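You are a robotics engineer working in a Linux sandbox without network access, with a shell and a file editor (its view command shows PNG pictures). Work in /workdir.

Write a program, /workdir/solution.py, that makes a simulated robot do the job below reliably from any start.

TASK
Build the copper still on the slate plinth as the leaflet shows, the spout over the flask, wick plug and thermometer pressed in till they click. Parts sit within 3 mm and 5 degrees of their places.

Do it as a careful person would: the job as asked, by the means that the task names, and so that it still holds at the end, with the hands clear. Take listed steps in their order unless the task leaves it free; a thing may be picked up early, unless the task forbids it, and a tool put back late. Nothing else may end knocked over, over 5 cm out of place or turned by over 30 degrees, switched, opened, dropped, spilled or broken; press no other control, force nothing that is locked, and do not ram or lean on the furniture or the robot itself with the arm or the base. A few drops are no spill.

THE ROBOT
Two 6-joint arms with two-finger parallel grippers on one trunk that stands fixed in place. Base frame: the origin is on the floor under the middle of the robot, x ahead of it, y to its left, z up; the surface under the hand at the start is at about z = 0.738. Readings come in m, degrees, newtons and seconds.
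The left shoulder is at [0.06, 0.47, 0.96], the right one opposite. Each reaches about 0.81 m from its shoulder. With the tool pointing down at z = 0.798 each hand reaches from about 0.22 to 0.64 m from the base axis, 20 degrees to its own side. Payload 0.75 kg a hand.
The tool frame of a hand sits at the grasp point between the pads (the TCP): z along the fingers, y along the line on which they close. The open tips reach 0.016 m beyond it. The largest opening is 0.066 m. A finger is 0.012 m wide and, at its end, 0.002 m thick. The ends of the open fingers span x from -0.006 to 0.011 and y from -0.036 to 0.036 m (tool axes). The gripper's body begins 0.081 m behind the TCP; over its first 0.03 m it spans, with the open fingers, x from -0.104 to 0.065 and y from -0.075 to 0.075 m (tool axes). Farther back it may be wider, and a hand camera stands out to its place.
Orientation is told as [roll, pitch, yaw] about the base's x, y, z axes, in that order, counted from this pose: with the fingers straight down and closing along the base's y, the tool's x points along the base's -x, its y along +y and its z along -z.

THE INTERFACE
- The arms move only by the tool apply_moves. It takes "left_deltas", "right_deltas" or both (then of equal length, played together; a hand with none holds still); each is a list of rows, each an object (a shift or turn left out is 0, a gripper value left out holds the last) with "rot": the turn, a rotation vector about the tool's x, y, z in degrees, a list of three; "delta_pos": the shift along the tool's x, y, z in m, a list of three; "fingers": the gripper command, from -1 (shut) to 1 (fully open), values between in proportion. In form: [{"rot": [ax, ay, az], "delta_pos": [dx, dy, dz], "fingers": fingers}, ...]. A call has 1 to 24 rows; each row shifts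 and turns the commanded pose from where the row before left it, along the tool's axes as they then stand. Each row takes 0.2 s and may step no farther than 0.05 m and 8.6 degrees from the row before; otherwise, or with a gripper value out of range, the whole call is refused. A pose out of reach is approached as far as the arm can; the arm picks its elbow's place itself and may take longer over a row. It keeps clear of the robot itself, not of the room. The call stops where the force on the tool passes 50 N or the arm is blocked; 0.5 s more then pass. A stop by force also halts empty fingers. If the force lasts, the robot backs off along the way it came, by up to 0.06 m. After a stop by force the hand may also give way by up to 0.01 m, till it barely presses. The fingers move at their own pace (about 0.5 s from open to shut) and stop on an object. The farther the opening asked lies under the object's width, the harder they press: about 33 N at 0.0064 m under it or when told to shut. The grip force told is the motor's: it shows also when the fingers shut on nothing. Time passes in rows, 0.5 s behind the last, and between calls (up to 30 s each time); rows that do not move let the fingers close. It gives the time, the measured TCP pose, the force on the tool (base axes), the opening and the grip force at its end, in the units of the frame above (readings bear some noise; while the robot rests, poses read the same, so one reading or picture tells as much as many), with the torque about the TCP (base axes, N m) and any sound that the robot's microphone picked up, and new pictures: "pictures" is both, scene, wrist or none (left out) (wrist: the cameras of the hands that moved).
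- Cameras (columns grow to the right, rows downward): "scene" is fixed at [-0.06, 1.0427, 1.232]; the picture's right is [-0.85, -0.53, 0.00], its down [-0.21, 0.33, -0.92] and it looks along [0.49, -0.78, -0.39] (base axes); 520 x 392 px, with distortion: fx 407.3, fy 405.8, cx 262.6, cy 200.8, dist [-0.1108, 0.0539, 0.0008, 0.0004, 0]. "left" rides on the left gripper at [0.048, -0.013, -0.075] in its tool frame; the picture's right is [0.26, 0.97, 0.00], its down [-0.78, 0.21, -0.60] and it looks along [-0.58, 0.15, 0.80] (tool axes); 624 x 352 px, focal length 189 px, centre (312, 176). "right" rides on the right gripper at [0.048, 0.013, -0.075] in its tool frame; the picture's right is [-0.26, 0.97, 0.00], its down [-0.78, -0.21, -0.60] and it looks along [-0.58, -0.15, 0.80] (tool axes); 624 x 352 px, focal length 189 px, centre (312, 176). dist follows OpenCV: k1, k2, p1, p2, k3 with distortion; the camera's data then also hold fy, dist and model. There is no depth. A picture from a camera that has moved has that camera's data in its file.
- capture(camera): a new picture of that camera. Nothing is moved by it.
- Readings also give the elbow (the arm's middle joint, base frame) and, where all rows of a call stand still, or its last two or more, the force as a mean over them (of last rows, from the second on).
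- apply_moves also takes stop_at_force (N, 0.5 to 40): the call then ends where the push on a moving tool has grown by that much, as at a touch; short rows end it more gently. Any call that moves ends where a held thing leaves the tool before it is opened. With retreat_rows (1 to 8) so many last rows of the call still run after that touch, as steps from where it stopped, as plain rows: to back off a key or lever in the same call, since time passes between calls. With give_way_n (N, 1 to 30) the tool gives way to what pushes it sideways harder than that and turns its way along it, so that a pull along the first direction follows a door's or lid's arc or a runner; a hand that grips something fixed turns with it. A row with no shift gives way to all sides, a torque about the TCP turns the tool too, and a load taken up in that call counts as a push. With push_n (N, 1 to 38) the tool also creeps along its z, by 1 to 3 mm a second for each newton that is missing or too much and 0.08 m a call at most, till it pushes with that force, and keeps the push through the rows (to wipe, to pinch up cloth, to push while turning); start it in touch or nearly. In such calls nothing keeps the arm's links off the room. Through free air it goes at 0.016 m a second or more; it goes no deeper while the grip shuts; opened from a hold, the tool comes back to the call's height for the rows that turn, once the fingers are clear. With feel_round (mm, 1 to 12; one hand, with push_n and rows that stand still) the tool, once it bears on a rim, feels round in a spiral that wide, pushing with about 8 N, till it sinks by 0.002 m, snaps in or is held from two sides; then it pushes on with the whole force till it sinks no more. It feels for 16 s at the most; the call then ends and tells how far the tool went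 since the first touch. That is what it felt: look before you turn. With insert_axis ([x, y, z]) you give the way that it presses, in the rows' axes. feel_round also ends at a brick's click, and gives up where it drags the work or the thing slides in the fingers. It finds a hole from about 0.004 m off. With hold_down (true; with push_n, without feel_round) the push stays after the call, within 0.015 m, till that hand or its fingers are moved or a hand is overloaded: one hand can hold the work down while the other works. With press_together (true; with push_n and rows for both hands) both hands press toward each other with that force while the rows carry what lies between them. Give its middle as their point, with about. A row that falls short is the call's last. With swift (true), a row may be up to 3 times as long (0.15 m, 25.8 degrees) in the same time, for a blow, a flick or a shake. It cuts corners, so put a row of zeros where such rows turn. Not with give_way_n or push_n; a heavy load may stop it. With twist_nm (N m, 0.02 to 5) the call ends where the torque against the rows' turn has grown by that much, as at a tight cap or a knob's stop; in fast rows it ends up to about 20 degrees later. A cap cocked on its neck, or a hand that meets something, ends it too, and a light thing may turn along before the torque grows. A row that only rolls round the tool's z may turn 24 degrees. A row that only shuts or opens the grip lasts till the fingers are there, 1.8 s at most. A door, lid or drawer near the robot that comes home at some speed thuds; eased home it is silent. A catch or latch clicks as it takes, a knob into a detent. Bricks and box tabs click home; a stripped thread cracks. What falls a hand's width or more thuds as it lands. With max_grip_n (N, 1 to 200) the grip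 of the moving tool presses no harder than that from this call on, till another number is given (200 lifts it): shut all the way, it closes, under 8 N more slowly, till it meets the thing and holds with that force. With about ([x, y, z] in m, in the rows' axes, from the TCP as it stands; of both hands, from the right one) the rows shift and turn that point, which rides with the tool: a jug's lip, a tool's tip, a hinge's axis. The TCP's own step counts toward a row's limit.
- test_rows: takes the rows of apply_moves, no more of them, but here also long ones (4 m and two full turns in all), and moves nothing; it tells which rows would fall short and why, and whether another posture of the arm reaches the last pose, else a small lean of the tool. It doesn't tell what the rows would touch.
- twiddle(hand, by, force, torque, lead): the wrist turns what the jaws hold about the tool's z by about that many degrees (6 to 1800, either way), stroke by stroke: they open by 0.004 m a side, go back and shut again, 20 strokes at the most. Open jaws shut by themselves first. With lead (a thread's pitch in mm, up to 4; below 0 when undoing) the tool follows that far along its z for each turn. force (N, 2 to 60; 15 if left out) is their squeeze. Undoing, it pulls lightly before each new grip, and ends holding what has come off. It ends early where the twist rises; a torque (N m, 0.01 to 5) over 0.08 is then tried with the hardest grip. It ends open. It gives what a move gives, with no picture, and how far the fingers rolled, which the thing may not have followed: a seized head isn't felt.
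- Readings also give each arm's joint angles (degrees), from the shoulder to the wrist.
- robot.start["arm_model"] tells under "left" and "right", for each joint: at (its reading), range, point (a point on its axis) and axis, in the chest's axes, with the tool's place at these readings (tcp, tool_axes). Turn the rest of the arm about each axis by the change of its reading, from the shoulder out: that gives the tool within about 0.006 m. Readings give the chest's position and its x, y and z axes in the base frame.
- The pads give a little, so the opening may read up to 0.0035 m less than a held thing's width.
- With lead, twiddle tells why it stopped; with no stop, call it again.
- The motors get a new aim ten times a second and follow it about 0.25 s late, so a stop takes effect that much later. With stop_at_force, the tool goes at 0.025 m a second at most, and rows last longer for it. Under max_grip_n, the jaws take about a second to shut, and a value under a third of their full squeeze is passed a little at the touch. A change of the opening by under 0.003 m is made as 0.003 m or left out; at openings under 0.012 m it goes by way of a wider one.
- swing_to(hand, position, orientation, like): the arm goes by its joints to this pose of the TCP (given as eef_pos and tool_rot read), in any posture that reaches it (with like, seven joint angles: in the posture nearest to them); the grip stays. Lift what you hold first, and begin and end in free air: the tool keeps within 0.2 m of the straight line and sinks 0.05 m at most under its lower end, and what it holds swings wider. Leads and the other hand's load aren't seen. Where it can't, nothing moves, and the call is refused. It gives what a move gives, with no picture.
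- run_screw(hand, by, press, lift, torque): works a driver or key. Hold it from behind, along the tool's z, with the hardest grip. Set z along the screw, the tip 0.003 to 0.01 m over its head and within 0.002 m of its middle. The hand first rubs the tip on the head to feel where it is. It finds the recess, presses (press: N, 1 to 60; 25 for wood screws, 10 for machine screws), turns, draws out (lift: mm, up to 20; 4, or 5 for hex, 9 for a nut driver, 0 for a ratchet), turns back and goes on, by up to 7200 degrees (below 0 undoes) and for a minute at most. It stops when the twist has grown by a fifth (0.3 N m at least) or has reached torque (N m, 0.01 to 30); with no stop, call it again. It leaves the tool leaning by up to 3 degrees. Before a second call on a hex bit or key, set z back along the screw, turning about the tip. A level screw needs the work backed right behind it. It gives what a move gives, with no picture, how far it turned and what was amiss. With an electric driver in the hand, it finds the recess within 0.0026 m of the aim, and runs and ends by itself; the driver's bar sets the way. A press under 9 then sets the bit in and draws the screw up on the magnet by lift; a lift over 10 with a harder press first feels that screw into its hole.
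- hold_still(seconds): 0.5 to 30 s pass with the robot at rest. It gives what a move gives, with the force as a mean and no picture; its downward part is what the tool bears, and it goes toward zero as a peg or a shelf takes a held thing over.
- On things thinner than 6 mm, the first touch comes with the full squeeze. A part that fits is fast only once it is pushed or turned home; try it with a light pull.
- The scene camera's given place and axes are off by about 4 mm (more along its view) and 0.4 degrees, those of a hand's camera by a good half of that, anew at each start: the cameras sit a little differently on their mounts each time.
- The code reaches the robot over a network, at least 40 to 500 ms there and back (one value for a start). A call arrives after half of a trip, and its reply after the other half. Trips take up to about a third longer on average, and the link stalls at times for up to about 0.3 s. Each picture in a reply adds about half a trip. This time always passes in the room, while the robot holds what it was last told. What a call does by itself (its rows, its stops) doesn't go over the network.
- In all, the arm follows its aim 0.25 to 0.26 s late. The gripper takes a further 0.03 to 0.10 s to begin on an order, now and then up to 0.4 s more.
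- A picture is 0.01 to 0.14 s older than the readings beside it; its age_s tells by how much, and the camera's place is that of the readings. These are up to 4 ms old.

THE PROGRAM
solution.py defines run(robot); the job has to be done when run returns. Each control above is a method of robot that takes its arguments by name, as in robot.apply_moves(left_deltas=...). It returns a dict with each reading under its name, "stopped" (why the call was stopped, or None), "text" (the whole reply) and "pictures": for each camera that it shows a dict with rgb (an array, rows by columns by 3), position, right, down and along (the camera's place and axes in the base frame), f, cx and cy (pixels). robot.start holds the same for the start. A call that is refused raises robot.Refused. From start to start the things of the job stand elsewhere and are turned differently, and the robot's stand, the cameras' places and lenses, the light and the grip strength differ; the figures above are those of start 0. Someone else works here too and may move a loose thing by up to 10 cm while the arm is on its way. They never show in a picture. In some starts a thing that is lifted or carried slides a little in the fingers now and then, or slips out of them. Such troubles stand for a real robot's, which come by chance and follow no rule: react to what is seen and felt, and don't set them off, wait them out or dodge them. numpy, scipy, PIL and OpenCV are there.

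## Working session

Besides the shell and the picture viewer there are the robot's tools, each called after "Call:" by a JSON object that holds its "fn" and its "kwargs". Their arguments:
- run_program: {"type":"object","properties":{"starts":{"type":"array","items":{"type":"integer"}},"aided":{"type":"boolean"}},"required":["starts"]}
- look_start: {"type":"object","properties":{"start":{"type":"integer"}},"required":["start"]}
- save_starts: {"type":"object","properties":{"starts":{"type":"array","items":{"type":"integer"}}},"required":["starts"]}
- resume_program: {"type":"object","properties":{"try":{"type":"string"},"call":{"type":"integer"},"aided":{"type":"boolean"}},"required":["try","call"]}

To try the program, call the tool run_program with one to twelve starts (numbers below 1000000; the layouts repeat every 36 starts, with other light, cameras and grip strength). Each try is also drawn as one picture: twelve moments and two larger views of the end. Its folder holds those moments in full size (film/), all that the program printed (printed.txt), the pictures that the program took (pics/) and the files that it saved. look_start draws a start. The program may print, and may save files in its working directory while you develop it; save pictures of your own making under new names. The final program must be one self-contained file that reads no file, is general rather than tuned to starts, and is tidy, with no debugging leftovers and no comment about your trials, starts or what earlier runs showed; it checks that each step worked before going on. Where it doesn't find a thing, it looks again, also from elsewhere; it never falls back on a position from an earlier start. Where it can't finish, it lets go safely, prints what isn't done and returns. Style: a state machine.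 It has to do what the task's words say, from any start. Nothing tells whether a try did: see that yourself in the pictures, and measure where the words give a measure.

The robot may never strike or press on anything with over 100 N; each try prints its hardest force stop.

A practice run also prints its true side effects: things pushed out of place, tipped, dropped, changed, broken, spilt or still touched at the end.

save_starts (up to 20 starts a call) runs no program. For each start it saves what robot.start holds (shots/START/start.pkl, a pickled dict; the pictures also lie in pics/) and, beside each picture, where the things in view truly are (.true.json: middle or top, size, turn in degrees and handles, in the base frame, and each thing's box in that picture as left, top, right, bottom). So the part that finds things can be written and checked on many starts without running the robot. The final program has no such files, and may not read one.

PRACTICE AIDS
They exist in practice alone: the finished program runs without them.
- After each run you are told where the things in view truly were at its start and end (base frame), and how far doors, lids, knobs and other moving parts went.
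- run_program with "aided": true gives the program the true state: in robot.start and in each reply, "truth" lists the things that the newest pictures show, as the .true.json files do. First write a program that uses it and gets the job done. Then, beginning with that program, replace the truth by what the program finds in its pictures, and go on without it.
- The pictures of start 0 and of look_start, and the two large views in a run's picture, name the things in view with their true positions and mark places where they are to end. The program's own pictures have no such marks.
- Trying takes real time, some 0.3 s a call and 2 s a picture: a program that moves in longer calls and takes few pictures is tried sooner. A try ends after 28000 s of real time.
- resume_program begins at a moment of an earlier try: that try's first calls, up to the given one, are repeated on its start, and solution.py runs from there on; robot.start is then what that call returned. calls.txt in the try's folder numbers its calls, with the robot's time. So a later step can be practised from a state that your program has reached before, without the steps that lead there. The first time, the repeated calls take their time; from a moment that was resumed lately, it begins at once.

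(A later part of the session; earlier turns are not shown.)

```bash
cd /workdir && cat src/d_view.py src/e_fit.py
```

```text
# ---------------------------------------------------------------- pictures

def packed(image):
    return np.round(np.clip(image, -7.9, 7.9) * 4096).astype(np.int16)


def sample(image, u, v):
    """Values of a packed map between its pixels."""
    return cv2.remap(image, u.astype(np.float32), v.astype(np.float32), cv2.INTER_LINEAR,
                     borderMode=cv2.BORDER_REPLICATE) / np.float32(4096)


class View:
    """A hand camera's picture, with the camera's pose and the maps that models are matched with."""

    def __init__(self, picture, camera, hands=()):
        self.rgb, self.camera = picture["rgb"], camera
        self.f, self.centre = picture["f"] * 1.003, np.array([picture["cx"], picture["cy"]]) - 0.5
        self.size = np.array(self.rgb.shape[1::-1])
        blind = np.zeros(self.rgb.shape[:2], np.uint8)
        for piece in hands:
            local = apply(inv(camera), piece)
            if local[:, 2].mean() > 0.012:
                cv2.fillConvexPoly(blind, cv2.convexHull(np.round(self.pixels(local)).astype(np.int32)), 1)
        self.clear = np.minimum(cv2.distanceTransform(1 - blind, cv2.DIST_L2, 3), 99).round().astype(np.uint8)
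        smooth = cv2.GaussianBlur(self.rgb.astype(np.float32), (0, 0), 0.7)
        level = cv2.GaussianBlur(smooth.mean(2), (0, 0), 2.0) + 14.0
        soft = cv2.GaussianBlur(smooth, (0, 0), 1.5) + 14.0
        slopes = []
        for dx, dy in ((1, 0), (0, 1)):
            d = cv2.Sobel(smooth, cv2.CV_32F, dx, dy, scale=1 / 8)
            rel = d / soft
            slopes.append(cv2.merge([0.7 * d.mean(2) / level, 1.3 * (rel[..., 0] - rel[..., 1]),
                                     0.7 * (rel[..., 2] - rel[..., 1])]))
        gx, gy = slopes
        self.gx, self.gy = packed(gx), packed(gy)
        xx, yy, xy = (gx ** 2).sum(2), (gy ** 2).sum(2), (gx * gy).sum(2)
        power = xx + yy
        self.grain = max(0.006, 1.6 * math.sqrt(np.percentile(power[self.clear > 4], 40)))
        scale = 1.6 * cv2.GaussianBlur(power, (0, 0), 1.6) + (2 * self.grain) ** 2
        self.ridges = packed(cv2.merge([(xx - yy) / scale, 2 * xy / scale]) * (self.clear > 3)[..., None])
        self.arm = self.q = self.colours = None
        self._blurred = {}

    def pixels(self, points):
        """Picture coordinates of points given in the camera's frame."""
        return points[..., :2] / np.maximum(points[..., 2:], 0.004) * self.f + self.centre

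    def project(self, points):
        """Picture coordinates of points in the base frame, and whether the picture has them clear of the hands."""
        local = apply(inv(self.camera).astype(points.dtype), points.reshape(-1, 3)).reshape(points.shape)
        uv = self.pixels(local)
        return uv, (self.look_up(self.clear, uv) > 3) & (local[..., 2] > 0.02)

    def rays(self, uv):
        """Unit rays through pixels, in the base frame."""
        return unit(np.c_[(uv - self.centre) / self.f, np.ones(len(uv))]) @ self.camera[:3, :3].T

    def look_up(self, image, uv, outside=0):
        """Nearest-pixel values of a map at picture coordinates."""
        ij = np.round(uv).astype(np.int32)
        inside = ((ij >= 0) & (ij < self.size)).all(-1)
        values = image[ij[..., 1] * inside, ij[..., 0] * inside]
        values[~inside] = outside
        return values

    def blurred(self, sigma):
        if sigma not in self._blurred:
            self._blurred[sigma] = packed(cv2.GaussianBlur(self.ridges / np.float32(4096), (0, 0), sigma) * math.hypot(1, sigma / 1.2))
        return self._blurred[sigma]


@dataclass
class Body:
    """A thing with a pose in the base frame."""
    name: str
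    shape: Shape
    T: np.ndarray

    def at(self, T):
        return Body(self.name, self.shape, T)

    @property
    def middle(self):
        return apply(self.T, self.shape.middle)

    def hit(self, eye, rays):
        return self.shape.hit(apply(inv(self.T), eye), rays @ self.T[:3, :3])


def hidden(eye, points, bodies):
    """Which points lie behind any of the bodies."""
    reach = np.linalg.norm(points - eye, axis=1)
    rays = (points - eye) / reach[:, None]
    out = np.zeros(len(points), bool)
    for body in bodies:
        out |= body.hit(eye, rays) < reach - 0.8 * MM
    return out


class Edges:
    """The edges of a body that a view should show."""

    def __init__(self, view, body, others=(), cell=2.5):
        eye, back = view.camera[:3, 3], inv(view.camera)
        points, across, out = body.shape.outline(apply(inv(body.T), eye))
        points, across, out = apply(body.T, points), across @ body.T[:3, :3].T, out @ body.T[:3, :3].T
        local = apply(back, points)
        uv = view.pixels(local)
        inside = (local[:, 2] > 0.015) & ((uv > 2) & (uv < view.size - 3)).all(1)
        k = np.flatnonzero(inside & (view.look_up(view.clear, uv) > 4))
        flat = (across @ view.camera[:3, :3])[:, :2]
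        key = np.c_[uv[k] // cell, (local[k, 2] // 0.01), flat[k, 0] > 0] @ [1, 1e3, 1e6, 1e9]
        k = k[np.unique(key, return_index=True)[1]]
        k = k[~hidden(eye, points[k] + 0.35 * MM * out[k], [body, *others])]
        self.points, self.across, self.uv, self.normal = points[k], across[k], uv[k], unit(flat[k])
        self.gain = view.f / (local[k, 2] * np.maximum(np.linalg.norm(flat[k], axis=1), 0.1))

    def __len__(self):
        return len(self.points)

    def doubled(self):
        n = self.normal
        return np.c_[n[:, 0] ** 2 - n[:, 1] ** 2, 2 * n[:, 0] * n[:, 1]]

    def strength(self, view, reach):
        """The picture's edge strength along each normal, in half pixels out to reach."""
        steps = np.arange(-reach, reach + 0.1, 0.5)
        n = self.normal
        u, v = (self.uv[:, k:k + 1] + n[:, k:k + 1] * steps for k in (0, 1))
        nx, ny = n[:, :1, None], n[:, 1:, None]
        gx = sum(sample(view.gx, u - s * n[:, 1:], v + s * n[:, :1]) for s in (-1, 0, 1)) / 3
        gy = sum(sample(view.gy, u - s * n[:, 1:], v + s * n[:, :1]) for s in (-1, 0, 1)) / 3
        along, aside = ((gx * nx + gy * ny) ** 2).sum(2), ((gy * nx - gx * ny) ** 2).sum(2)
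        return steps, np.sqrt(np.maximum(along - 2 * aside, 0)) * (view.look_up(view.clear, np.dstack([u, v])) > 2)

    def peaks(self, view, reach):
        """Offsets and weights of the strength's peaks along each normal."""
        steps, e = self.strength(view, reach)
        a, b, c = e[:, :-2], e[:, 1:-1], e[:, 2:]
        peak = (b > a) & (b >= c)
        offset = steps[1:-1] + 0.25 * (c - a) / np.maximum(2 * b - a - c, 1e-9) * peak
        weight = peak * b * b / (b * b + (2 * view.grain) ** 2) * (b / (e.max(1, keepdims=True) + 1e-9)) ** 0.5
        best = np.argsort(-weight, axis=1)[:, :4]
        return np.take_along_axis(offset, best, 1), np.take_along_axis(weight, best, 1)

    def support(self, view):
        """How well each edge point is borne out by the picture, 0 to 1."""
        if not len(self):
            return np.zeros(0)
        offset, weight = self.peaks(view, 3)
        return (weight * np.exp(-0.5 * (offset / 0.8) ** 2)).max(1)

    def jacobian(self, pivot):
        return self.gain[:, None] * np.c_[self.across, np.cross(self.points - pivot, self.across)]


# ---------------------------------------------------------------- fitting models to pictures

RANDOM = np.random.default_rng(0)


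def scatter(shift, lean, height=None, spin=None, axis=UP):
    """Covariance of a pose: shift across and height along the axis (mm), lean and spin (degrees)."""
    along = np.outer(axis, axis)
    across = np.eye(3) - along
    S = np.zeros((6, 6))
    S[:3, :3] = (across * shift ** 2 + along * (shift if height is None else height) ** 2) * MM ** 2
    S[3:, 3:] = (across * lean ** 2 + along * (lean if spin is None else spin) ** 2) * math.radians(1) ** 2
    return S


def scan(view, edges, steps, pivot, blur):
    """Scores many small rigid steps (rows of six) by the edge ridges under the moved edge points."""
    stride = 1 + len(edges) // 200
    points, doubled = edges.points[::stride], edges.doubled()[::stride].astype(np.float32)
    back = inv(view.camera)
    R = back[:3, :3] @ Rotation.from_rotvec(steps[:, 3:]).as_matrix()
    local = (points - pivot) @ R.transpose(0, 2, 1) + apply(back, pivot + steps[:, :3])[:, None]
    uv = view.pixels(local.astype(np.float32))
    ridges = sample(view.blurred(blur), uv[..., 0], uv[..., 1])
    inside = ((uv > 0) & (uv < view.size - 1)).all(-1)
    return ((ridges * doubled).sum(2) * inside).mean(1)


def search(view, edges, S, pivot, spread):
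    """The step that suits the picture best, among those that the covariance S allows."""
    root = np.linalg.cholesky(S).T
    z = RANDOM.normal(size=(int(min(4000, 250 * spread)), 6)) * 1.2
    blurs = [b for b in (5, 3, 2) if b < 0.7 * spread] + [1.2, 1.2]
    for blur in blurs:
        best = z[np.argsort(0.003 * (z * z).sum(1) - scan(view, edges, z @ root, pivot, blur))[:24]]
        z = np.repeat(best, 16, axis=0)
        z += RANDOM.normal(size=z.shape) * RANDOM.random((len(z), 1)) * min(0.7, 1.5 * blur / spread)
    return best[0] @ root


@dataclass
class Match:
    """A body fitted to a picture."""
    body: Body
    step: np.ndarray
    covariance: np.ndarray
    support: float
    count: int
    surprise: float

    @property
    def merit(self):
        return self.support - 0.006 * max(self.surprise - 6, 0)


def fit(view, body, S, others=(), edges=None):
    """Moves the body, within the covariance S, till its edges lie on the picture's. None if it is out of sight."""
    pivot, prior, step = body.middle, np.linalg.inv(S), np.zeros(6)
    edges = edges or Edges(view, body, others)
    if len(edges) < 15:
        return None
    J = edges.jacobian(pivot)
    spread = math.sqrt(np.mean(((J @ S) * J).sum(1)))
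    if spread > 1.3:
        step = search(view, edges, S, pivot, spread)
    for reach in (4, 3, 2.5):
        if step.any():
            edges = Edges(view, body.at(nudged(body.T, step, pivot)), others)
        if len(edges) < 15:
            return None
        J, d = edges.jacobian(pivot + step[:3]), np.zeros(6)
        offsets, weights = edges.peaks(view, reach)
        for sigma in np.geomspace(0.55 * reach, 0.22 * reach, 6):
            w = weights * np.exp(-0.5 * ((offsets - (J @ d)[:, None]) / sigma) ** 2)
            agree = w.max(1)
            w /= (w.sum(1, keepdims=True) + 0.15) * 3.0 * max(sigma, 0.7) ** 2
            H = J.T @ (J * w.sum(1)[:, None]) + prior
            d = np.linalg.solve(H, J.T @ (w * offsets).sum(1) - prior @ step)
        step = np.r_[step[:3] + d[:3], rotvec(turn(d[3:]) @ turn(step[3:]))]
    return Match(body.at(nudged(body.T, step, pivot)), step, np.linalg.inv(H), agree.mean(), len(edges),
                 step @ prior @ step)
```

```bash
cd /workdir && cat src/f_arm.py
```

```text
# ---------------------------------------------------------------- the arms

SHOULDER = {"left": np.array([0.06, 0.47, 0.96]), "right": np.array([0.06, -0.47, 0.96])}
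UPPER_ARM, FOREARM, HAND = np.array([0.06, 0.0, 0.3]), 0.3, 0.1998
Q_LOW = np.array([-125.0, -70.0, 20.0, -167.0, -97.0, -167.0])
Q_HIGH = np.array([125.0, 66.0, 168.0, 167.0, 118.0, 167.0])
REST = np.array([0.0, -45.0, 125.0, 0.0, 70.0, 0.0])
STIFFNESS = np.array([4.0, 6.0, 5.0, 1.3, 1.5, 1.0])        # N m per degree
JERK = np.array([0.08, 0.15, 0.18, 0.18, 0.18, 0.1])        # degrees by which a short joint move lands off
SHARED_LEAD = np.array([0.5, 0.0, 0.4, 0.8, 0.6, 0.6])      # how far a joint's leads for both ways change together
WIDEST = 0.066
STATES = 2 * 15 + 6 * (len(SHAPES) + 3)

# One finger in the tool frame, with y counted outward from its pad.
FINGER_TIP = np.array([(-1, 0, 16), (8.2, 0, 16), (-1, 3, 16), (8.2, 3.5, 16)]) * MM
FINGER_HEEL = np.array([(-25.4, 6.5, -53), (18.9, 5, -34.5), (-25.4, 25, -53), (18.9, 23.7, -34.5)]) * MM
FINGER_ROOT = np.array([(x, y, z) for y in (6, 26) for x, z in
                        ((19, -34), (25.8, -44), (25.5, -53), (18.3, -75), (-18.3, -75), (-24, -53))]) * MM
FINGER_POINTS = np.vstack([FINGER_TIP + s * (FINGER_HEEL - FINGER_TIP) for s in (0, .08, .18, .3, .45, .7, 1)]
                          + [FINGER_ROOT])
# Balls (x, y, z, radius) that fill the right hand's body; the left hand is its mirror image.
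HAND_BALLS = np.array([(-80, 0, -115, 33), (-45, 0, -105, 22), (54, 14, -84, 14), (35, 14, -85, 8),
                       *[(0, y, -97, 30) for y in (-44, -15, 15, 44)],
                       (0, 0, -135, 36), (0, 0, -170, 34), (0, 0, -200, 36)]) * MM


def both_fingers(points, opening):
    return [(points + [0, opening / 2, 0]) * [1, side, 1] for side in (1, -1)]


def links(q):
    """Elbow, wrist and tool pose as seen from the shoulder, and the joints' axes (q in degrees, any leading shape)."""
    waist = rot(2, q[..., 0])
    fore = waist @ rot(1, q[..., 1] + q[..., 2])
    rolled = fore @ rot(2, q[..., 3])
    R = rolled @ rot(1, q[..., 4]) @ rot(2, q[..., 5])
    elbow = waist @ rot(1, q[..., 1]) @ UPPER_ARM
    wrist = elbow + FOREARM * fore[..., 2]
    T = np.zeros(q.shape[:-1] + (4, 4))
    T[..., :3, :3], T[..., :3, 3], T[..., 3, 3] = R, wrist + HAND * R[..., 2], 1.0
    axes = np.stack([waist[..., 2], waist[..., 1], waist[..., 1], fore[..., 2], rolled[..., 1], R[..., 2]], -2)
    return elbow, wrist, T, axes


def forward(shoulder, q):
    T = links(q)[2]
    T[..., :3, 3] += shoulder
    return T


def joint_jacobian(shoulder, q, point):
    """Shift of a point on the tool and turn of the tool, per degree of each joint."""
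    elbow, wrist, _, axes = links(q)
    levers = point - shoulder - np.array([0 * elbow] * 2 + [elbow] + [wrist] * 3)
    return np.vstack([np.cross(axes, levers).T, axes.T]) * math.radians(1)


def inverse(shoulder, T):
    """Joint angles for tool poses, for both ways of the wrist (axis -2); nan where out of reach."""
    R = T[..., :3, :3]
    w = T[..., :3, 3] - HAND * R[..., 2] - shoulder
    d, upper = np.linalg.norm(w, axis=-1), np.linalg.norm(UPPER_ARM)
    waist = np.degrees(np.arctan2(w[..., 1], w[..., 0]))
    lean = np.arctan2(np.hypot(w[..., 0], w[..., 1]), w[..., 2])
    with np.errstate(invalid="ignore"):
        lift = lean - np.arccos((upper ** 2 + d * d - FOREARM ** 2) / (2 * upper * d))
        fore = np.degrees(lean + np.arccos((FOREARM ** 2 + d * d - upper ** 2) / (2 * FOREARM * d)))
    lift = np.degrees(lift - math.atan2(UPPER_ARM[0], UPPER_ARM[2]))
    M = np.swapaxes(rot(2, waist) @ rot(1, fore), -1, -2) @ R
    first = np.degrees(np.arctan2(M[..., 1, 2], M[..., 0, 2]))
    bend = np.degrees(np.arccos(np.clip(M[..., 2, 2], -1, 1)))
    last = np.degrees(np.arctan2(M[..., 2, 1], -M[..., 2, 0]))
    return np.stack([np.stack([waist, lift, fore - lift, wrap(first + flip), side * bend, wrap(last + flip)], -1)
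                     for side, flip in ((1, 0), (-1, 180))], -2)


class Trouble(Exception):
    """A step did not work."""


class Arm:
    """One arm. Its joints truly stand some degrees off their readings; they are soft and stick,
    so the command has to lead them. Angles and poses given to it are true ones."""

    def __init__(self, robot, hand, index):
        self.robot, self.hand, self.index = robot, hand, slice(index, index + 15)
        self.errors = np.zeros(15)      # joint offsets, their part that goes with the posture, the shoulder's shift
        self.lead = np.array([[0.2, 0.0, 0.6, 0.4, 0.4, 0.4], [-0.2, -1.5, -0.6, -0.4, -0.4, -0.4]])
        self.way, self.snaps = np.zeros(6), 0
        self.balls = HAND_BALLS * [1, -1 if hand == "left" else 1, 1, 1]
        self.read(robot.start)
        self.aim = self.came_from = self.settled_at = self.q
        self.camera = self.hue = self.load = self.load_merit = None

    # What the arm's readings and estimated errors give.

    def read(self, reply):
        """Takes in the readings; the joint angles are sharpened by the finer reading of the TCP."""
        hand, side = self.hand, -1 if self.hand == "left" else 1
        self.opening = reply[hand + "_grip_width"]
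        self.snaps += any(sound in str(reply.get("heard")) for sound in ("snap", "click"))
        self.wrench = np.r_[reply[hand + "_ft_force"], reply[hand + "_moment"]]
        q = np.array(reply[hand + "_joint angles"])[[0, 1, 3, 4, 5, 6]] * [side, 1, 1, side, 1, side]
        R = Rotation.from_euler("xyz", reply[hand + "_tool_rot"], degrees=True).as_matrix() * [-1, 1, -1]
        T = forward(SHOULDER[hand], q)
        weight = np.repeat([1 / (0.05 * MM), 1 / math.radians(0.05)], 3)
        J = joint_jacobian(SHOULDER[hand], q, T[:3, 3]) * weight[:, None]
        miss = np.r_[reply[hand + "_eef_pos"] - T[:3, 3], rotvec(R @ T[:3, :3].T)] * weight
        self.q = q + np.linalg.solve(J.T @ J + np.eye(6) / 0.05 ** 2, J.T @ miss)
        self.correct(0.0)

    def correct(self, change):
        self.errors += change
        self.bias = self.errors[:6] + self.errors[6:12]
        self.shoulder = SHOULDER[self.hand] + self.errors[12:]
        self.angles = self.q + self.bias
        self.T = forward(self.shoulder, self.angles)

    def jacobian(self, pivot):
        J, joints = np.zeros((6, STATES)), joint_jacobian(self.shoulder, self.angles, pivot)
        J[:, self.index] = np.hstack([joints, joints, np.eye(6, 3)])
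        return J

    def solve(self, T):
        """Joint angles for tool poses, for both ways of the wrist; nan where they are out of range."""
        q = inverse(self.shoulder, T)
        return np.where(((q - self.bias > Q_LOW) & (q - self.bias < Q_HIGH)).all(-1, keepdims=True), q, np.nan)

    def solve_near(self, T, near):
        """Joint angles for tool poses with the wrist bent the way it is in near."""
        return self.solve(T)[..., int(near[4] < 0), :]

    def body_balls(self, q):
        """Middles and radii of the balls that fill the hand and the arm."""
        elbow, wrist, T, _ = links(q)
        hand = self.balls[:, :3] @ np.swapaxes(T[..., :3, :3], -1, -2) + T[..., None, :3, 3]
        s = np.linspace(0, 0.86, 7)[:, None]
        arm = [elbow[..., None, :] + s * (wrist - elbow)[..., None, :], (0.4 + 0.6 * s[::2]) * elbow[..., None, :]]
        return np.concatenate([hand] + arm, -2) + self.shoulder, np.r_[self.balls[:, 3], np.full(11, 0.04)]

    def fingers(self):
        """The convex pieces of both fingers, in the base frame."""
        return [apply(self.T, finger) for piece in (np.vstack([FINGER_TIP, FINGER_HEEL]), FINGER_ROOT)
                for finger in both_fingers(piece, self.opening)]

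    # Moving.

    def send(self, rows):
        reply = self.robot.apply_moves(**{self.hand + "_deltas": rows})
        self.read(reply)
        return reply

    def command(self, aims, pace=1.0):
        """Sends the commanded joint angles through the aims."""
        rows, q0 = [], self.aim
        for q1 in aims:
            rough = links(np.linspace(q0, q1, 12))[2]
            length = np.linalg.norm(np.diff(rough[:, :3, 3], axis=0), axis=1).max() * 11
            angle = max(np.linalg.norm(rotvec(a[:3, :3].T @ b[:3, :3])) for a, b in zip(rough, rough[1:])) * 11
            count = math.ceil(max(length / 0.045, math.degrees(angle) / 8, np.abs(q1 - q0).max() / 9, 1e-3) / pace)
            qs = np.linspace(q0, q1, count + 1)
            poses = links(qs)[2]
            for q, a, b in zip(qs[1:], poses, poses[1:]):
                step = inv(a) @ b
                rows.append((q, {"delta_pos": step[:3, 3].tolist(), "rot": np.degrees(rotvec(step)).tolist()}))
            q0 = q1
        for i in range(0, len(rows), 24):
            batch = rows[i:i + 24]
            reply = self.send([row for _, row in batch])
            self.aim = batch[-1][0]
            if reply["stopped"] or "out of reach" in reply["text"]:
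                self.swing(self.angles)
                raise Trouble(f"the {self.hand} arm fell short ({reply['stopped'] or 'out of reach'})")

    def swing(self, angles):
        """Goes to the angles by the robot's own joint move, which also passes a straight wrist."""
        q, side = angles - self.bias, -1 if self.hand == "left" else 1
        T = forward(SHOULDER[self.hand], q)
        turned = Rotation.from_matrix(T[:3, :3] * [-1, 1, -1]).as_euler("xyz", degrees=True)
        like = np.insert(q * [side, 1, 1, side, 1, side], 2, 0.0)
        try:
            self.read(self.robot.swing_to(hand=self.hand, position=T[:3, 3].tolist(), orientation=turned.tolist(),
                                          like=like.tolist()))
        except self.robot.Refused as refusal:
            raise Trouble(f"the {self.hand} arm could not swing ({refusal})")
        self.aim, self.way = q, np.zeros(6)

    def follow(self, path, pace=1.0, learn=True):
        """Moves the joints through the path of angles. Each command leads its joint by what that needs;
        the command of a joint that is to stay rests midway between its two leads."""
        aims, way = [], None
        q = self.came_from = self.q
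        for target in np.array(path) - self.bias:
            before, way = way, np.sign(target - q) * (np.abs(target - q) > 0.4 * JERK)
            lead = np.where(way == 0, self.lead.mean(0), np.where(way > 0, *self.lead))
            if before is None or (way != before).any():
                aims.append(q + lead)
            q = np.where(way == 0, q, target)
            aims.append(q + lead)
        self.command(aims, pace)
        self.way = way
        if learn:
            self.learn()

    def learn(self):
        """Notes by how much the joints trail their command after a move through free air."""
        for j, (lead, moved) in enumerate(zip(np.clip(self.aim - self.q, -3.5, 3.5), self.q - self.came_from)):
            way = self.way[j] or np.sign(moved) * (abs(moved) > JERK[j])
            k = int(way < 0)
            change = lead - self.lead[k, j]
            if way and abs(moved) > 0.06:
                self.lead[k, j] += change * (0.8 if abs(moved) > 3 else 0.5)
                self.lead[1 - k, j] += change * SHARED_LEAD[j] * (0.8 if abs(moved) > 3 else 0.2)
            elif change * way > 0:
                self.lead[k, j] += 0.7 * change
        self.lead = -np.sort(-self.lead, axis=0)

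    def travel(self, route):
        for q in route:
            if q[4] * self.angles[4] > 0 and min(abs(q[4]), abs(self.angles[4])) > 10:
                self.follow([q])
            else:
                for piece in np.linspace(self.angles, q, 2 + int(np.abs(q - self.angles).max() / 60))[1:]:
                    self.swing(piece)

    def line(self, goal, pace=0.5, learn=True):
        """Takes the tool straight to a pose nearby."""
        start, tcp = self.T, self.T[:3, 3]
        step = np.r_[goal[:3, 3] - tcp, rotvec(goal[:3, :3] @ start[:3, :3].T)]
        shares = np.linspace(0, 1, 2 + int(np.linalg.norm(step[:3]) / 0.012))[1:]
        path = self.solve_near(np.array([nudged(start, s * step, tcp) for s in shares]), self.angles)
        if not (np.abs(np.diff(np.vstack([self.angles, path]), axis=0)) < 40).all():
            raise Trouble(f"the {self.hand} arm has no straight way")
        self.follow(path, pace, learn)

    def miss(self, goal, point):
        """The step that would take the tool to the goal, told at a point that rides with the tool."""
        carried = goal @ inv(self.T)
        return np.r_[apply(carried, point) - point, rotvec(carried)]

    def settle(self, goal, point, across, upright=1.5, lean=0.8, slope=(0, 0), tries=12, learn=True):
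        """Corrects the pose by the fewest joints that do it, till a point (in the tool frame) is in its place.

        The tolerances are in mm and degrees; across counts from a line of that slope through the place."""
        weight = np.diag(1 / np.array([across * MM] * 2 + [upright * MM] + [math.radians(lean)] * 3))
        weight[:2, 2] = -weight[0, 0] * np.array(slope)
        for attempt in range(tries):
            miss = weight @ self.miss(goal, apply(self.T, point))
            if max(math.hypot(*miss[:2]), abs(miss[2]), np.linalg.norm(miss[3:])) < 1 + attempt / tries:
                break
            J = weight @ joint_jacobian(self.shoulder, self.angles, apply(self.T, point))
            choices = []
            for mask in range(1, 64):
                A = J * [mask >> j & 1 for j in range(6)]
                dq = np.linalg.solve(A.T @ A + np.eye(6) * 0.05, A.T @ miss)
                if (np.abs(dq) > 0.4 * JERK).any():
                    choices.append((np.sum((miss - A @ dq) ** 2) + 0.6 * np.sum((A * JERK) ** 2) + 0.05 * dq @ dq, mask, dq))
            if choices:
                self.follow([self.angles + min(choices)[2]], learn=learn)

    def slope(self, point):
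        """How far aside a point (in the tool frame) goes for each unit that the shoulder alone lifts it."""
        way = joint_jacobian(self.shoulder, self.angles, apply(self.T, point))[:3, 1]
        return way[:2] / way[2]

    def bearing(self):
        """The upward force on the tool, as the shoulder's motor tells it."""
        way = joint_jacobian(self.shoulder, self.angles, self.T[:3, 3])[:, 1]
        return way @ self.wrench / way[2]

    def sink(self, point, drop):
        """Lowers a point (in the tool frame) by the shoulder alone. True if it bears on something before that."""
        low, aim, forces = apply(self.T, point)[2] - drop, self.q + self.lead.mean(0), []
        over = 0.0
        while apply(self.T, point)[2] > low:
            if over > 1.0 or over > 0.45 and forces[-1] > min(forces) + 2.0:
                return True
            aim[1] = self.q[1] + self.lead[0, 1] + max(over, -0.1) + 0.26
            self.command([aim.copy()], pace=0.2)
            over = aim[1] - self.q[1] - self.lead[0, 1]
            forces.append(self.bearing())
        return False

    def push(self, force, point, anchor):
        """Presses down harder by so many newtons at a point, and steers the tool back over the anchor pose."""
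        J = joint_jacobian(self.shoulder, self.angles, point)
        miss = self.miss(anchor, point) * [1, 1, 0, 1, 1, 1]
        weighted = J * np.repeat([1, 0.15], 3)[:, None]
        back = np.linalg.solve(weighted.T @ weighted + 2e-7 * np.eye(6), weighted.T @ (miss * np.repeat([1, 0.15], 3)))
        self.command([self.aim - force * J[2] / math.radians(1) / STIFFNESS + 0.7 * back], pace=0.4)

    def relax(self):
        """Takes the push off."""
        self.command([self.q + self.lead.mean(0)], pace=0.3)

    def grip(self, opening):
        self.send([{"fingers": float(np.clip(2 * opening / WIDEST - 1, -1, 1))}])
```

```bash
cd /workdir && cat src/g_world.py
```

```text
# ---------------------------------------------------------------- what is known of the room

MOUNT = {hand: pose([0.0478, side * 0.0125, -0.0747], Rotation.from_matrix(np.array(
    [[-side * 0.2558, 0.9667, 0], [-0.7757, -side * 0.2052, -0.5968], [-0.577, -side * 0.1528, 0.8023]]).T).as_matrix())
    for hand, side in (("left", -1), ("right", 1))}
POSTURE_ERROR = np.array([0.15, 0.25, 0.25, 0.3, 0.3, 0.3])
ARM_ERROR = np.r_[1.2, 1.2, 1.2, 3, 3, 3, POSTURE_ERROR, [4 * MM] * 3]
BALL = unit(np.array([(x, y, z) for x in (-1, 0, 1) for y in (-1, 0, 1) for z in (-1, 0, 1) if x or y or z]))


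class FingerEdges(Shape):
    """The outline of the open fingers, by which a camera's place on its hand is measured."""

    def __init__(self):
        lines = [(FINGER_TIP[0], FINGER_TIP[1], 0.1, 0.9, 6), (FINGER_TIP[3], FINGER_HEEL[3], 0.03, 0.8, 40),
                 (FINGER_TIP[0], FINGER_HEEL[0], 0.03, 0.7, 40)]
        points = np.vstack([a + np.linspace(s0, s1, n)[:, None] * (b - a) for a, b, s0, s1, n in lines])
        runs = np.vstack([np.tile(unit(b - a), (n, 1)) for a, b, _, _, n in lines])
        runs = np.vstack([runs, runs * [1, -1, 1]])
        self.creases = np.hstack([np.vstack(both_fingers(points, WIDEST)), runs, runs])
        self.solids = self.back = ()
        self.middle, self.radius = np.zeros(3), 0.0


class Thing:
    """A pose that hangs on a parent (an arm, another thing or nothing), with six entries in the world's covariance."""

    def __init__(self, name, parent, local, index):
        self.name, self.parent, self.local, self.index = name, parent, local, slice(index, index + 6)
        self.shape = SHAPES.get(name)
        self.known = False          # its place is known
        self.moved = False          # a hand has been at it
        self.built = False          # it sits where the leaflet shows it

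    @property
    def T(self):
        return self.parent.T @ self.local if self.parent else self.local

    @property
    def body(self):
        return Body(self.name, self.shape, self.T)

    def own_jacobian(self, pivot):
        T = self.T
        R = T[:3, :3]
        return np.block([[R, np.cross(R.T, pivot - T[:3, 3]).T], [0 * R, R]])

    def jacobian(self, pivot):
        J = self.parent.jacobian(pivot) if self.parent else np.zeros((6, STATES))
        J[:, self.index] = self.own_jacobian(pivot)
        return J

    def correct(self, change):
        self.local = self.local @ pose(change[:3], turn(change[3:]))


class World:
    """One Kalman filter over the arms' errors, the cameras' mounts, the table and all things on it."""

    def __init__(self, robot):
        self.robot, self.P = robot, np.zeros((STATES, STATES))
        self.arms = [Arm(robot, "left", 0), Arm(robot, "right", 15)]
        indices = iter(range(30, STATES, 6))
        self.table = Thing("table", None, pose([0.45, 0, 0.74]), next(indices))
        self.P[self.table.index, self.table.index] = scatter(0, 0, height=10)
        self.things = {name: Thing(name, self.table, np.eye(4), next(indices)) for name in SHAPES}
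        for arm in self.arms:
            self.P[arm.index, arm.index] = np.diag(ARM_ERROR) ** 2
            arm.camera = Thing("camera", arm, MOUNT[arm.hand], next(indices))
            self.P[arm.camera.index, arm.camera.index] = scatter(1.4, 0.25, height=3)
        self.ground = None
        self.frames = [*self.arms, *[arm.camera for arm in self.arms], self.table, *self.things.values()]

    @property
    def floor(self):
        return self.table.T[2, 3]

    def other(self, arm):
        return self.arms[arm is self.arms[0]]

    def bodies(self, *without):
        return [t.body for t in self.things.values() if t.known and t not in without]

    # The filter.

    def update(self, H, S, step, after=0.0):
        """Takes in that the quantities H x, of covariance S, were found at step with the covariance after."""
        K = np.linalg.solve(S, H @ self.P).T
        self.P -= K @ (S - after) @ K.T
        self.P = (self.P + self.P.T) / 2
        change = K @ step
        for frame in self.frames:
            frame.correct(change[frame.index])

    def loosen(self, thing, S):
        """The thing may have moved: adds a covariance, told in base axes about its middle."""
        back = np.linalg.inv(thing.own_jacobian(thing.body.middle))
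        self.P[thing.index, thing.index] += back @ S @ back.T

    def drift(self, arm, least=0.0):
        """The part of the arm's errors that goes with its posture changes as it moves."""
        keep = math.exp(-np.sum((arm.q - arm.settled_at) ** 2) / 35 ** 2 - least)
        arm.settled_at, i = arm.q.copy(), slice(arm.index.start + 6, arm.index.start + 12)
        self.P[i] *= keep
        self.P[:, i] *= keep
        self.P[i, i] += np.diag(POSTURE_ERROR ** 2) * (1 - keep ** 2)
        arm.correct(np.r_[np.zeros(6), arm.errors[6:12] * (keep - 1), np.zeros(3)])

    def hang(self, thing, parent):
        """From now on the thing moves with that parent."""
        T = thing.T
        old = thing.jacobian(T[:3, 3]) - parent.jacobian(T[:3, 3])
        A = np.eye(STATES)
        A[thing.index] = np.linalg.solve(thing.own_jacobian(T[:3, 3]), old)
        self.P = A @ self.P @ A.T
        thing.parent, thing.local = parent, inv(parent.T) @ T

    def put(self, thing, T, S, parent=None):
        """Forgets where the thing was: it is at T, within the covariance S, on the parent or the table."""
        thing.parent = parent or self.table
        thing.local, thing.known = inv(thing.parent.T) @ T, True
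        self.P[thing.index] = self.P[:, thing.index] = 0
        self.loosen(thing, S)

    def tie(self, thing, frame, T, pivot, noise):
        """Takes in that the thing is at T, which moves with the frame, within the noise (about the pivot)."""
        H = thing.jacobian(pivot) - frame.jacobian(pivot)
        carried = T @ inv(thing.T)
        self.update(H, H @ self.P @ H.T + noise, np.r_[apply(carried, pivot) - pivot, rotvec(carried)])

    def doubt(self, thing, frame, pivot):
        """The covariance of a thing's pose as seen from a frame."""
        H = thing.jacobian(pivot) - frame.jacobian(pivot)
        return H @ self.P @ H.T

    # Pictures.

    def picture(self, arm):
        """A new picture, with the hands masked out."""
        for each in self.arms:
            self.drift(each)
        other = self.other(arm)
        balls = [middle + radius * BALL for middle, radius in zip(*other.body_balls(other.angles))]
        view = View(self.robot.capture(camera=arm.hand)["pictures"][arm.hand], arm.camera.T,
                    arm.fingers() + other.fingers() + balls)
        view.arm, view.q = arm, arm.q
        return view

    @contextmanager
    def recall(self, view):
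        """Lets the arm stand, in thought, where it took the view."""
        arm, now = view.arm, view.arm.q
        arm.q = view.q
        self.drift(arm)
        view.camera = arm.camera.T
        yield arm
        view.camera, arm.q = arm.camera.T, now
        self.drift(arm)

    def measure_mount(self, arm):
        """Finds the camera's place on the hand from the open fingers in its picture."""
        view = View(self.robot.capture(camera=arm.hand)["pictures"][arm.hand], arm.camera.T)
        H = arm.jacobian(arm.T[:3, 3]) - arm.camera.jacobian(arm.T[:3, 3])
        S = H @ self.P @ H.T + scatter(0.2, 0.05)
        match = fit(view, Body("fingers", FingerEdges(), arm.T), S)
        if match and match.support > 0.5:
            self.update(H, S, match.step, match.covariance)
            return True
        return False

    def match(self, view, thing, slack=None):
        """Fits one thing to the view and takes in the result; slack is a covariance by which it may have moved.

        Gives True if it is there, False if it isn't and None if the view can't tell."""
        arm, body = view.arm, thing.body
        view.camera = arm.camera.T
        others, sight = self.bodies(thing), body.middle - view.camera[:3, 3]
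        distance, edges = np.linalg.norm(sight), Edges(view, body, others)
        H = thing.jacobian(body.middle) - arm.camera.jacobian(body.middle)
        S = H @ self.P @ H.T + scatter(0.2 + 1.2 * distance, 0.02 / body.shape.radius,
                                       0.3 + distance * (2 + 0.2 / body.shape.radius), axis=sight / distance)
        match = fit(view, body, S, others, edges)
        if match and slack is not None and match.merit < (arm.load_merit - 0.12 if thing is arm.load else 0.7):
            moved = fit(view, body, S + slack, others, edges)
            if moved and moved.merit > max(match.merit + 0.1, 0.35):
                match, S = moved, S + slack
                self.loosen(thing, slack)
        self.note(thing, match)
        if match is None or match.merit < 0.27:
            return False if match and match.count > 50 else None
        self.update(H, S, match.step, match.covariance)
        if thing is arm.load:
            arm.load_merit = match.merit
        return True

    def note(self, thing, match):
        pass

    def absorb(self, view, slack):
        """Fits all known things to the view; gives what it told of each."""
        shown = [(len(Edges(view, t.body, self.bodies(t), cell=4)), t) for t in self.things.values() if t.known]
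        seen = {thing: self.match(view, thing, slack.get(thing))
                for count, thing in sorted(shown, key=lambda pair: -pair[0]) if count >= 12}
        view.camera = view.arm.camera.T
        return seen

    def look(self, arm, slack=None):
        """Takes a picture and fits all known things to it; gives the view and what it told of each."""
        view, slack = self.picture(arm), dict(slack or {})
        if arm.load:
            self.loosen(arm.load, scatter(0.2, 0.08, 0.05, 0.3, axis=arm.T[:3, 1]))
            slack[arm.load] = scatter(3, 1, 0.2, 6, axis=arm.T[:3, 1])
        return view, self.absorb(view, slack)

    def review(self, views):
        """Fits all known things to earlier views afresh; gives those that the views speak against."""
        for arm in self.arms:
            self.P[arm.index, arm.index] += np.diag(0.2 * ARM_ERROR) ** 2
        votes = {thing: 0 for thing in self.things.values() if thing.known}
        for thing in votes:
            self.loosen(thing, scatter(2, 0, 0, 1) if thing.parent is self.table else scatter(0.5, 0.2))
        for view in views:
            with self.recall(view):
                for thing, there in self.absorb(view, {}).items():
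                    votes[thing] += {True: 1, False: -1, None: 0}[there]
        return [thing for thing in votes if votes[thing] < 0]

    def stray(self, thing, views):
        """A pose of the thing that the views bear out clearly better than the known one, if there is one."""
        body, others = thing.body, self.bodies(thing)

        def merit(candidate):
            return sum(m.merit for m in (fit(view, candidate, scatter(0.7, 0.5), others) for view in views) if m)

        moved = [m.body for m in (fit(view, body, scatter(4, 6), others) for view in views) if m]
        best = max(moved, key=merit, default=body)
        return best.T if merit(best) > merit(body) + 0.09 * len(views) else None

    # Taking and leaving things.

    def take(self, arm, thing, pad):
        """The fingers have shut on the thing: it lies square between the pads at that point and rides along."""
        self.drift(arm, 0.03)
        self.hang(thing, arm)
        arm.load, arm.load_merit, thing.built, across = thing, 0.55, False, arm.T[:3, 1]
        self.loosen(thing, scatter(0.4, 1.5, 2.0, 0.7, axis=across))
        T = thing.T
        axis, pad = T[:3, 2], apply(arm.T, pad)
        point = T[:3, 3] + axis * ((pad - T[:3, 3]) @ axis)
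        squared = turn_between(axis, axis - across * (axis @ across))
        T = nudged(T, np.r_[across * ((pad - point) @ across), rotvec(squared)], point)
        noise = scatter(100, 0, 0.3, axis=across) + scatter(0, 100, 0, 0.5, axis=unit(np.cross(across, axis)))
        self.tie(thing, arm, T, point, noise)

    def leave(self, arm, parent):
        """The fingers have opened: the load stays on the parent."""
        self.drift(arm, 0.03)
        self.hang(arm.load, parent)
        arm.load = None
```

```bash
cd /workdir && cat src/h_plan.py
```

```text
# ---------------------------------------------------------------- keeping clear

PLATFORM = np.array([(-1.0, -1.0, 0.0), (0.185, 1.0, 0.84)])
FAR = 0.03
PUSHING_OPENING = 0.011


class Space:
    """What one arm, with its fingers so far open, has to keep clear of."""

    def __init__(self, world, arm, opening, bodies, load=None, partner_at=()):
        self.arm, self.bodies, self.floor, self.ground = arm, bodies, world.floor, world.ground
        self.points = np.vstack(both_fingers(FINGER_POINTS, opening))
        if load:
            points = load.shape.points
            self.points = np.vstack([self.points, apply(inv(arm.T) @ load.T, points[::1 + len(points) // 90])])
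        partner, self.partner = world.other(arm), np.zeros((0, 4))
        fingers = np.vstack(both_fingers(np.array([(3, 4, 4), (0, 10, -22), (0, 15, -55)]) * MM, partner.opening))
        for q in partner_at:
            self.partner = np.vstack([self.partner, np.column_stack(partner.body_balls(q)),
                                      np.c_[apply(forward(partner.shoulder, q), fingers), [0.016, 0.022, 0.03] * 2]])

    def gaps(self, q):
        """For each row of joint angles the distance to each obstacle, up to FAR."""
        T = forward(self.arm.shoulder, q)
        middles, radii = self.arm.body_balls(q)
        points = np.concatenate([self.points @ np.swapaxes(T[:, :3, :3], 1, 2) + T[:, None, :3, 3], middles], 1)
        radii = np.r_[np.zeros(len(self.points)), radii + 4 * MM] * np.ones((len(q), 1))
        columns = [points[..., 2] - self.floor - radii, box_distance(points, *PLATFORM) - radii]
        flat, radii = points.reshape(-1, 3), radii.ravel()
        if self.ground:
            columns.append(self.ground.distance(flat) - radii)
        if len(self.partner):
            columns.append((cdist(flat, self.partner[:, :3]) - self.partner[:, 3]).min(1) - radii - 0.012)
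        spans = cdist(flat, np.reshape([body.middle for body in self.bodies], (-1, 3))) - radii[:, None]
        for body, span in zip(self.bodies, spans.T):
            gap = np.full(len(flat), FAR)
            k = np.flatnonzero(span < body.shape.radius + FAR)
            gap[k] = body.shape.distance(apply(inv(body.T), flat[k]), radii[k] + FAR) - radii[k]
            columns.append(gap)
        return np.minimum(np.stack([c.reshape(len(q), -1).min(1) for c in columns], 1), FAR)

    def route(self, goal):
        """Joint angles to pass, in straight joint moves, from where the arm stands to the goal."""
        arm, ends = self.arm, np.array([self.arm.angles, goal])
        poses, end_gaps = forward(arm.shoulder, ends), self.gaps(ends)
        nodes = list(ends)
        for q, T in zip(ends, poses):
            back = unit((arm.shoulder - T[:3, 3]) * [1, 1, 0])
            moves = [(4, 0), (8, 0), (13, 0), (19, 0), (26, 0), (5, 5), (10, 5), (17, 8), (25, 10), (3, 12), (12, 16)]
            nodes += list(arm.solve_near(np.array([shifted(T, (a * UP + b * back) / 100) for a, b in moves]), q))
            for wrist in (ends[0, 3:], ends[1, 3:], (0, 45, ends[0, 5]), (0, 45, ends[1, 5])):
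                nodes += [np.r_[q[0], -25, 105, wrist], np.r_[q[0], -20, 70, wrist]]
        nodes = np.array([q for q in nodes if np.isfinite(q).all()])

        def clear(qs):
            T = forward(arm.shoulder, qs)
            away = cdist(T[:, :3, 3], poses[:, :3, 3]) + 0.001 * np.abs(qs[:, None, 3:] - ends[:, 3:]).max(2)
            need = np.minimum((np.minimum(0.7 * end_gaps, end_gaps - MM) + 0.15 * away[..., None]).min(1), 0.022)
            return (self.gaps(qs) >= need).all(1)

        nodes = nodes[np.r_[True, True, clear(nodes[2:])]]
        spans = np.abs(nodes[:, None] - nodes) * [1.0, 1.0, 0.7, 0.35, 0.35, 0.25]
        costs, tested = np.linalg.norm(spans, axis=2) + 8.0, set()
        costs += 60.0 * (nodes[:, None, 4] * nodes[:, 4] < 0) * (1 + 2 * (np.minimum(
            *np.meshgrid(*[forward(arm.shoulder, nodes)[:, 2, 3]] * 2)) < self.floor + 0.25))
        while True:
            lengths, before = dijkstra(costs, indices=1, return_predecessors=True)
            if not np.isfinite(lengths[0]):
                raise Trouble(f"the {arm.hand} arm finds no free way")
            path = [0]
            while path[-1] != 1:
                path.append(before[path[-1]])
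            for i, j in zip(path, path[1:]):
                if (i, j) not in tested:
                    tested.add((i, j))
                    if not clear(np.linspace(nodes[i], nodes[j], 4 + int(spans[i, j].sum() / 1.5))[1:-1]).all():
                        costs[i, j] = costs[j, i] = np.inf
                        break
            else:
                return nodes[path[1:]]


def strain(arm, q):
    """The cost of joint angles near their limits, a stretched elbow or a straight wrist."""
    q = q - arm.bias
    room = np.minimum(q - Q_LOW, Q_HIGH - q) / [15, 10, 22, 25, 12, 20]
    room = np.concatenate([room, (np.abs(q[..., 4:5]) - 12) / 20], -1)
    return np.where((room > 0).all(-1), (2.5 * np.maximum(1 - room, 0) ** 2).sum(-1), np.inf)


# ---------------------------------------------------------------- choosing grips and ways

PITCHES = np.array([-100, -88, -76, -66, -56, -45, -30, -15, 0, 12, 24, 36, 46, 55, 63, 70, 77, 84, 92, 100, 115, 130])
TURNS = np.arange(0, 360, 15)


def grips(step):
    """Tool poses in the part's frame, by pitch about the line of the pads and turn about the part's axis."""
    R = rot(2, TURNS)[None] @ rot(1, 180 - PITCHES)[:, None]
    G = np.zeros(R.shape[:2] + (4, 4))
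    G[..., :3, :3], G[..., 3, 3] = R, 1.0
    G[..., :3, 3] = (step.band * UP - R @ pad_point(step) / MM) * MM
    return G


def pad_point(step):
    """Where the part's axis passes between the pads, in the tool frame."""
    return np.array([3.6 - 0.07 * step.reach, 0, 16 - step.reach]) * MM


def open_for(step):
    return min(WIDEST, (step.width + (11 if step.name == "wick" else 16)) * MM)


def levelled(step, T):
    """The same pose of a round part, told with its y axis level."""
    if step.keyed:
        return T
    level = np.cross(UP, T[:3, 2]) if abs(T[2, 2]) < 0.97 else np.array([0.0, 1.0, 0.0])
    y = T[:3, :3].T @ level
    return T @ pose(rotation=rot(2, heading(y) - 90))


def rate(space, tools, rise):
    """Cost and joint angles (for both ways of the wrist) of tool poses that are reached from above."""
    arm = space.arm
    qs = [arm.solve(tools + np.outer([0, 0, s * rise, 0], [0, 0, 0, 1])) for s in (0, 0.35, 1)]
    lean = np.degrees(np.arccos(np.clip(-tools[..., 2, 2], -1, 1)))
    cost = strain(arm, qs[0]) + 0.5 * strain(arm, qs[2]) + (lean[..., None] / 55) ** 2
    cost[~(np.abs(qs[2] - qs[0]).max(-1) < 40)] = np.inf
    for q, least in zip(qs, (1.0 * MM, 1.0 * MM, 6 * MM)):
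        k = np.isfinite(cost)
        if k.any():
            gaps = space.gaps(q[k])
            crowding = (1.2 * np.maximum(1 - gaps / 0.016, 0) ** 3).sum(1)
            cost[k] += np.where(gaps.min(1) > least, crowding, np.inf)
    return cost, qs[0]


@dataclass
class Leg:
    """One move of a part by one arm."""
    arm: Arm
    grip: np.ndarray        # the tool's pose in the part's frame
    pick: np.ndarray        # joint angles at the pick
    goal: np.ndarray        # where the part goes
    final: bool
    cost: float
    place: np.ndarray = None


def pick_rise(step):
    return (SHAPES[step.name].high[2] / MM - step.band + step.reach + 22) * MM


def seat_rise(step):
    return max((step.depth + step.over + 26) * MM, pick_rise(step))


def pair(step, arm, picks, places, goal, final):
    """The best pick and place that share a grip."""
    (c0, q0), (c1, q1) = picks, places
    best = Leg(arm, None, None, goal, final, np.inf)
    for p in range(len(PITCHES)):
        a, b = np.argwhere(np.isfinite(c0[p])), np.argwhere(np.isfinite(c1[p]))
        if len(a) and len(b):
            qa, qb = q0[p][tuple(a.T)], q1[p][tuple(b.T)]
            cost = c0[p][tuple(a.T)][:, None] + 1.3 * c1[p][tuple(b.T)] + 1.5 * (a[:, 1:] != b[:, 1])
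            cost += cdist(qa[:, 3:], qb[:, 3:], "cityblock") / 250 + np.abs(qa[:, 3:] - REST[3:]).sum(1)[:, None] / 400
            if step.keyed:
                cost[a[:, :1] != b[:, 0]] = np.inf
            i, j = np.unravel_index(np.argmin(cost), cost.shape)
            if cost[i, j] < best.cost:
                best = Leg(arm, grips(step)[p, a[i, 0]], qa[i], goal, final, cost[i, j])
    return best


def free_spots(world, step, count=7):
    """Places on the table, within reach of both arms, where the part can be put down."""
    thing = world.things[step.name]
    spots = np.stack(np.meshgrid(np.arange(0.23, 0.62, 0.015), np.arange(-0.27, 0.28, 0.015), [world.floor]), -1).reshape(-1, 3)
    taken = np.vstack([apply(b.T, b.shape.points[::3]) for b in world.bodies(thing)])
    room = np.minimum(cKDTree(taken[:, :2]).query(spots[:, :2])[0], world.ground.room_at(spots)) - thing.shape.high[1]
    reach = np.max([np.linalg.norm((spots - arm.shoulder)[:, :2], axis=1) for arm in world.arms], axis=0)
    merit = np.where(room > 0.018, np.minimum(room, 0.05) - 0.3 * reach, -np.inf)
    chosen = []
    while len(chosen) < count and np.isfinite(merit.max()):
        chosen.append(spots[np.argmax(merit)])
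        merit[np.linalg.norm(spots - chosen[-1], axis=1) < 0.055] = -np.inf
    return chosen


def rests(world, step, spot):
    """Poses in which the part stays put at a spot on the table."""
    if step.name == "pipe":
        return []
    if step.clicks:
        lying = pose([0, 0, step.width * MM / 2], rot(1, 90)) @ at(z=-step.band)
        return [pose(spot)] + [pose(spot, rot(2, a)) @ lying for a in (0, 90, 180, 270)]
    if not step.keyed:
        return [pose(spot)]
    taken = cKDTree(np.vstack([apply(b.T, b.shape.points[::3]) for b in world.bodies(world.things[step.name])])[:, :2])
    poses = [pose(spot, rot(2, a)) for a in range(0, 360, 60)]
    return [T for T in poses if taken.query(apply(T, SHAPES[step.name].points)[:, :2])[0].min() > 0.018]


def seat_pose(world, step):
    """Where the part is to sit, on the parts as they stand."""
    things = world.things
    T = pose((things[step.base].T @ step.seat)[:3, 3], things["plinth"].T[:3, :3])
    if step.name == "pipe":
        span = apply(things["coil"].T, [0, 0, 0.094]) - T[:3, 3]
        T[:3, :3] = rot(2, heading(span))
        T[:3, 3] += T[:3, 0] * (np.linalg.norm(span[:2]) - PIPE_SPAN * MM) / 2
    return T


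def drawn_place(world, step):
    """Where the leaflet has the part, on the plinth as it stands."""
    below = next((other for other in STEPS if other.name == step.base), None)
    return (drawn_place(world, below) if below else world.things["plinth"].T) @ step.seat


def plan(world, step):
    """The next leg of a part's way to its seat: straight there, or to a spot where it is gripped anew."""
    thing, G = world.things[step.name], grips(step)
    others = world.bodies(thing)

    def options(T, rise):
        body = thing.body.at(T)
        return [rate(Space(world, arm, open_for(step), others + [body]), T @ G, rise) for arm in world.arms]

    seat = seat_pose(world, step)
    picks, seats = options(levelled(step, thing.T), pick_rise(step)), options(seat, seat_rise(step))
    legs = [pair(step, arm, a, b, seat, True) for arm, a, b in zip(world.arms, picks, seats)]
    if min(leg.cost for leg in legs) > 6:
        for rest in (T for spot in free_spots(world, step) for T in rests(world, step, spot)):
            there = options(rest, pick_rise(step))
            onward = min(pair(step, arm, a, b, seat, True).cost for arm, a, b in zip(world.arms, there, seats))
            for arm, a, b in zip(world.arms, picks, there):
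                leg = pair(step, arm, a, b, rest, False)
                leg.cost = 0.55 * leg.cost + onward + 1.5
                legs.append(leg)
    best = min(legs, key=lambda leg: leg.cost)
    if not np.isfinite(best.cost):
        raise Trouble(f"no grip takes the {step.name} to its place")
    best.grip = inv(thing.T) @ levelled(step, thing.T) @ best.grip
    return best


def plan_carry(world, step, arm, goal, rise):
    """The turn about its axis with which the held part is best put at the goal, and the joint angles there."""
    thing = arm.load
    hold = inv(thing.local)
    spins = [0.0] if step.keyed else np.arange(0, 360, 7.5) + 90 - heading(hold[:3, 1])
    spins = np.array([pose(rotation=rot(2, a)) for a in spins])
    space = Space(world, arm, open_for(step), world.bodies(thing))
    cost, q = rate(space, goal @ spins @ hold, rise)
    cost = cost + np.abs(q - arm.angles)[..., 3:].sum(-1) / 300 + 1.2 * (q[..., 4] * arm.angles[4] < 0)
    i, j = np.unravel_index(np.argmin(np.nan_to_num(cost, nan=np.inf)), cost.shape)
    if not np.isfinite(cost[i, j]):
        raise Trouble(f"the {step.name} can't be set down as it is held")
    return spins[i], q[i, j]


def plan_push(world, step):
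    """The arm and the joint angles with which the finger tips best press on a plug's head."""
    tools = seat_pose(world, step) @ grips(replace(step, band=step.head + step.depth, reach=0))
    rated = [(arm, *rate(Space(world, arm, PUSHING_OPENING, world.bodies(world.things[step.name])), tools, 0.03))
             for arm in world.arms]
    arm, cost, q = min(rated, key=lambda each: each[1].min())
    if not np.isfinite(cost.min()):
        raise Trouble(f"no hand can press on the {step.name}")
    return arm, q.reshape(-1, 6)[cost.argmin()]


def viewpoints(space, point, slant, others):
    """Joint angles and places from which an arm's camera sees a point, best first.

    It should look down by about slant, and another way than from the other places."""
    arm = space.arm
    d, high, around, roll = (a.ravel() for a in np.meshgrid(
        [0.15, 0.18, 0.22, 0.27, 0.33, 0.4, 0.48], [10, 22, 35, 50, 65, 78], np.arange(0, 360, 18), [0, -35, 35, 90, -90, 140, 220]))
    R = rot(2, around) @ rot(1, 90 + high) @ rot(2, 90 + roll)
    cameras = np.tile(np.eye(4), (len(d), 1, 1))
    cameras[:, :3, :3], cameras[:, :3, 3] = R @ rot(0, -20), point - d[:, None] * R[:, :, 2]
    q = arm.solve(cameras @ inv(arm.camera.local))
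    cost = d / 0.07 + ((high - slant) / 30) ** 2
    for eye in others:
        alike = R[:, :, 2] @ unit(point - eye)
        cost += 1.2 * (R[:, :2, 2] @ unit((point - eye)[:2])) ** 2 + 3.0 * ramp(alike, 0.8, 1.0)
    cost = cost[:, None] + strain(arm, q) + np.abs(q[..., 3:] - REST[3:]).sum(-1) / 150 + 2.0 * (q[..., 4] < 0)
    order = np.argsort(np.nan_to_num(cost, nan=np.inf).ravel())[:np.isfinite(cost).sum()]
    for start in range(0, min(len(order), 800), 80):
        batch = order[start:start + 80]
        for k in batch[space.gaps(q.reshape(-1, 6)[batch]).min(1) > 0.024]:
            yield q.reshape(-1, 6)[k], cameras[k // 2, :3, 3]
```

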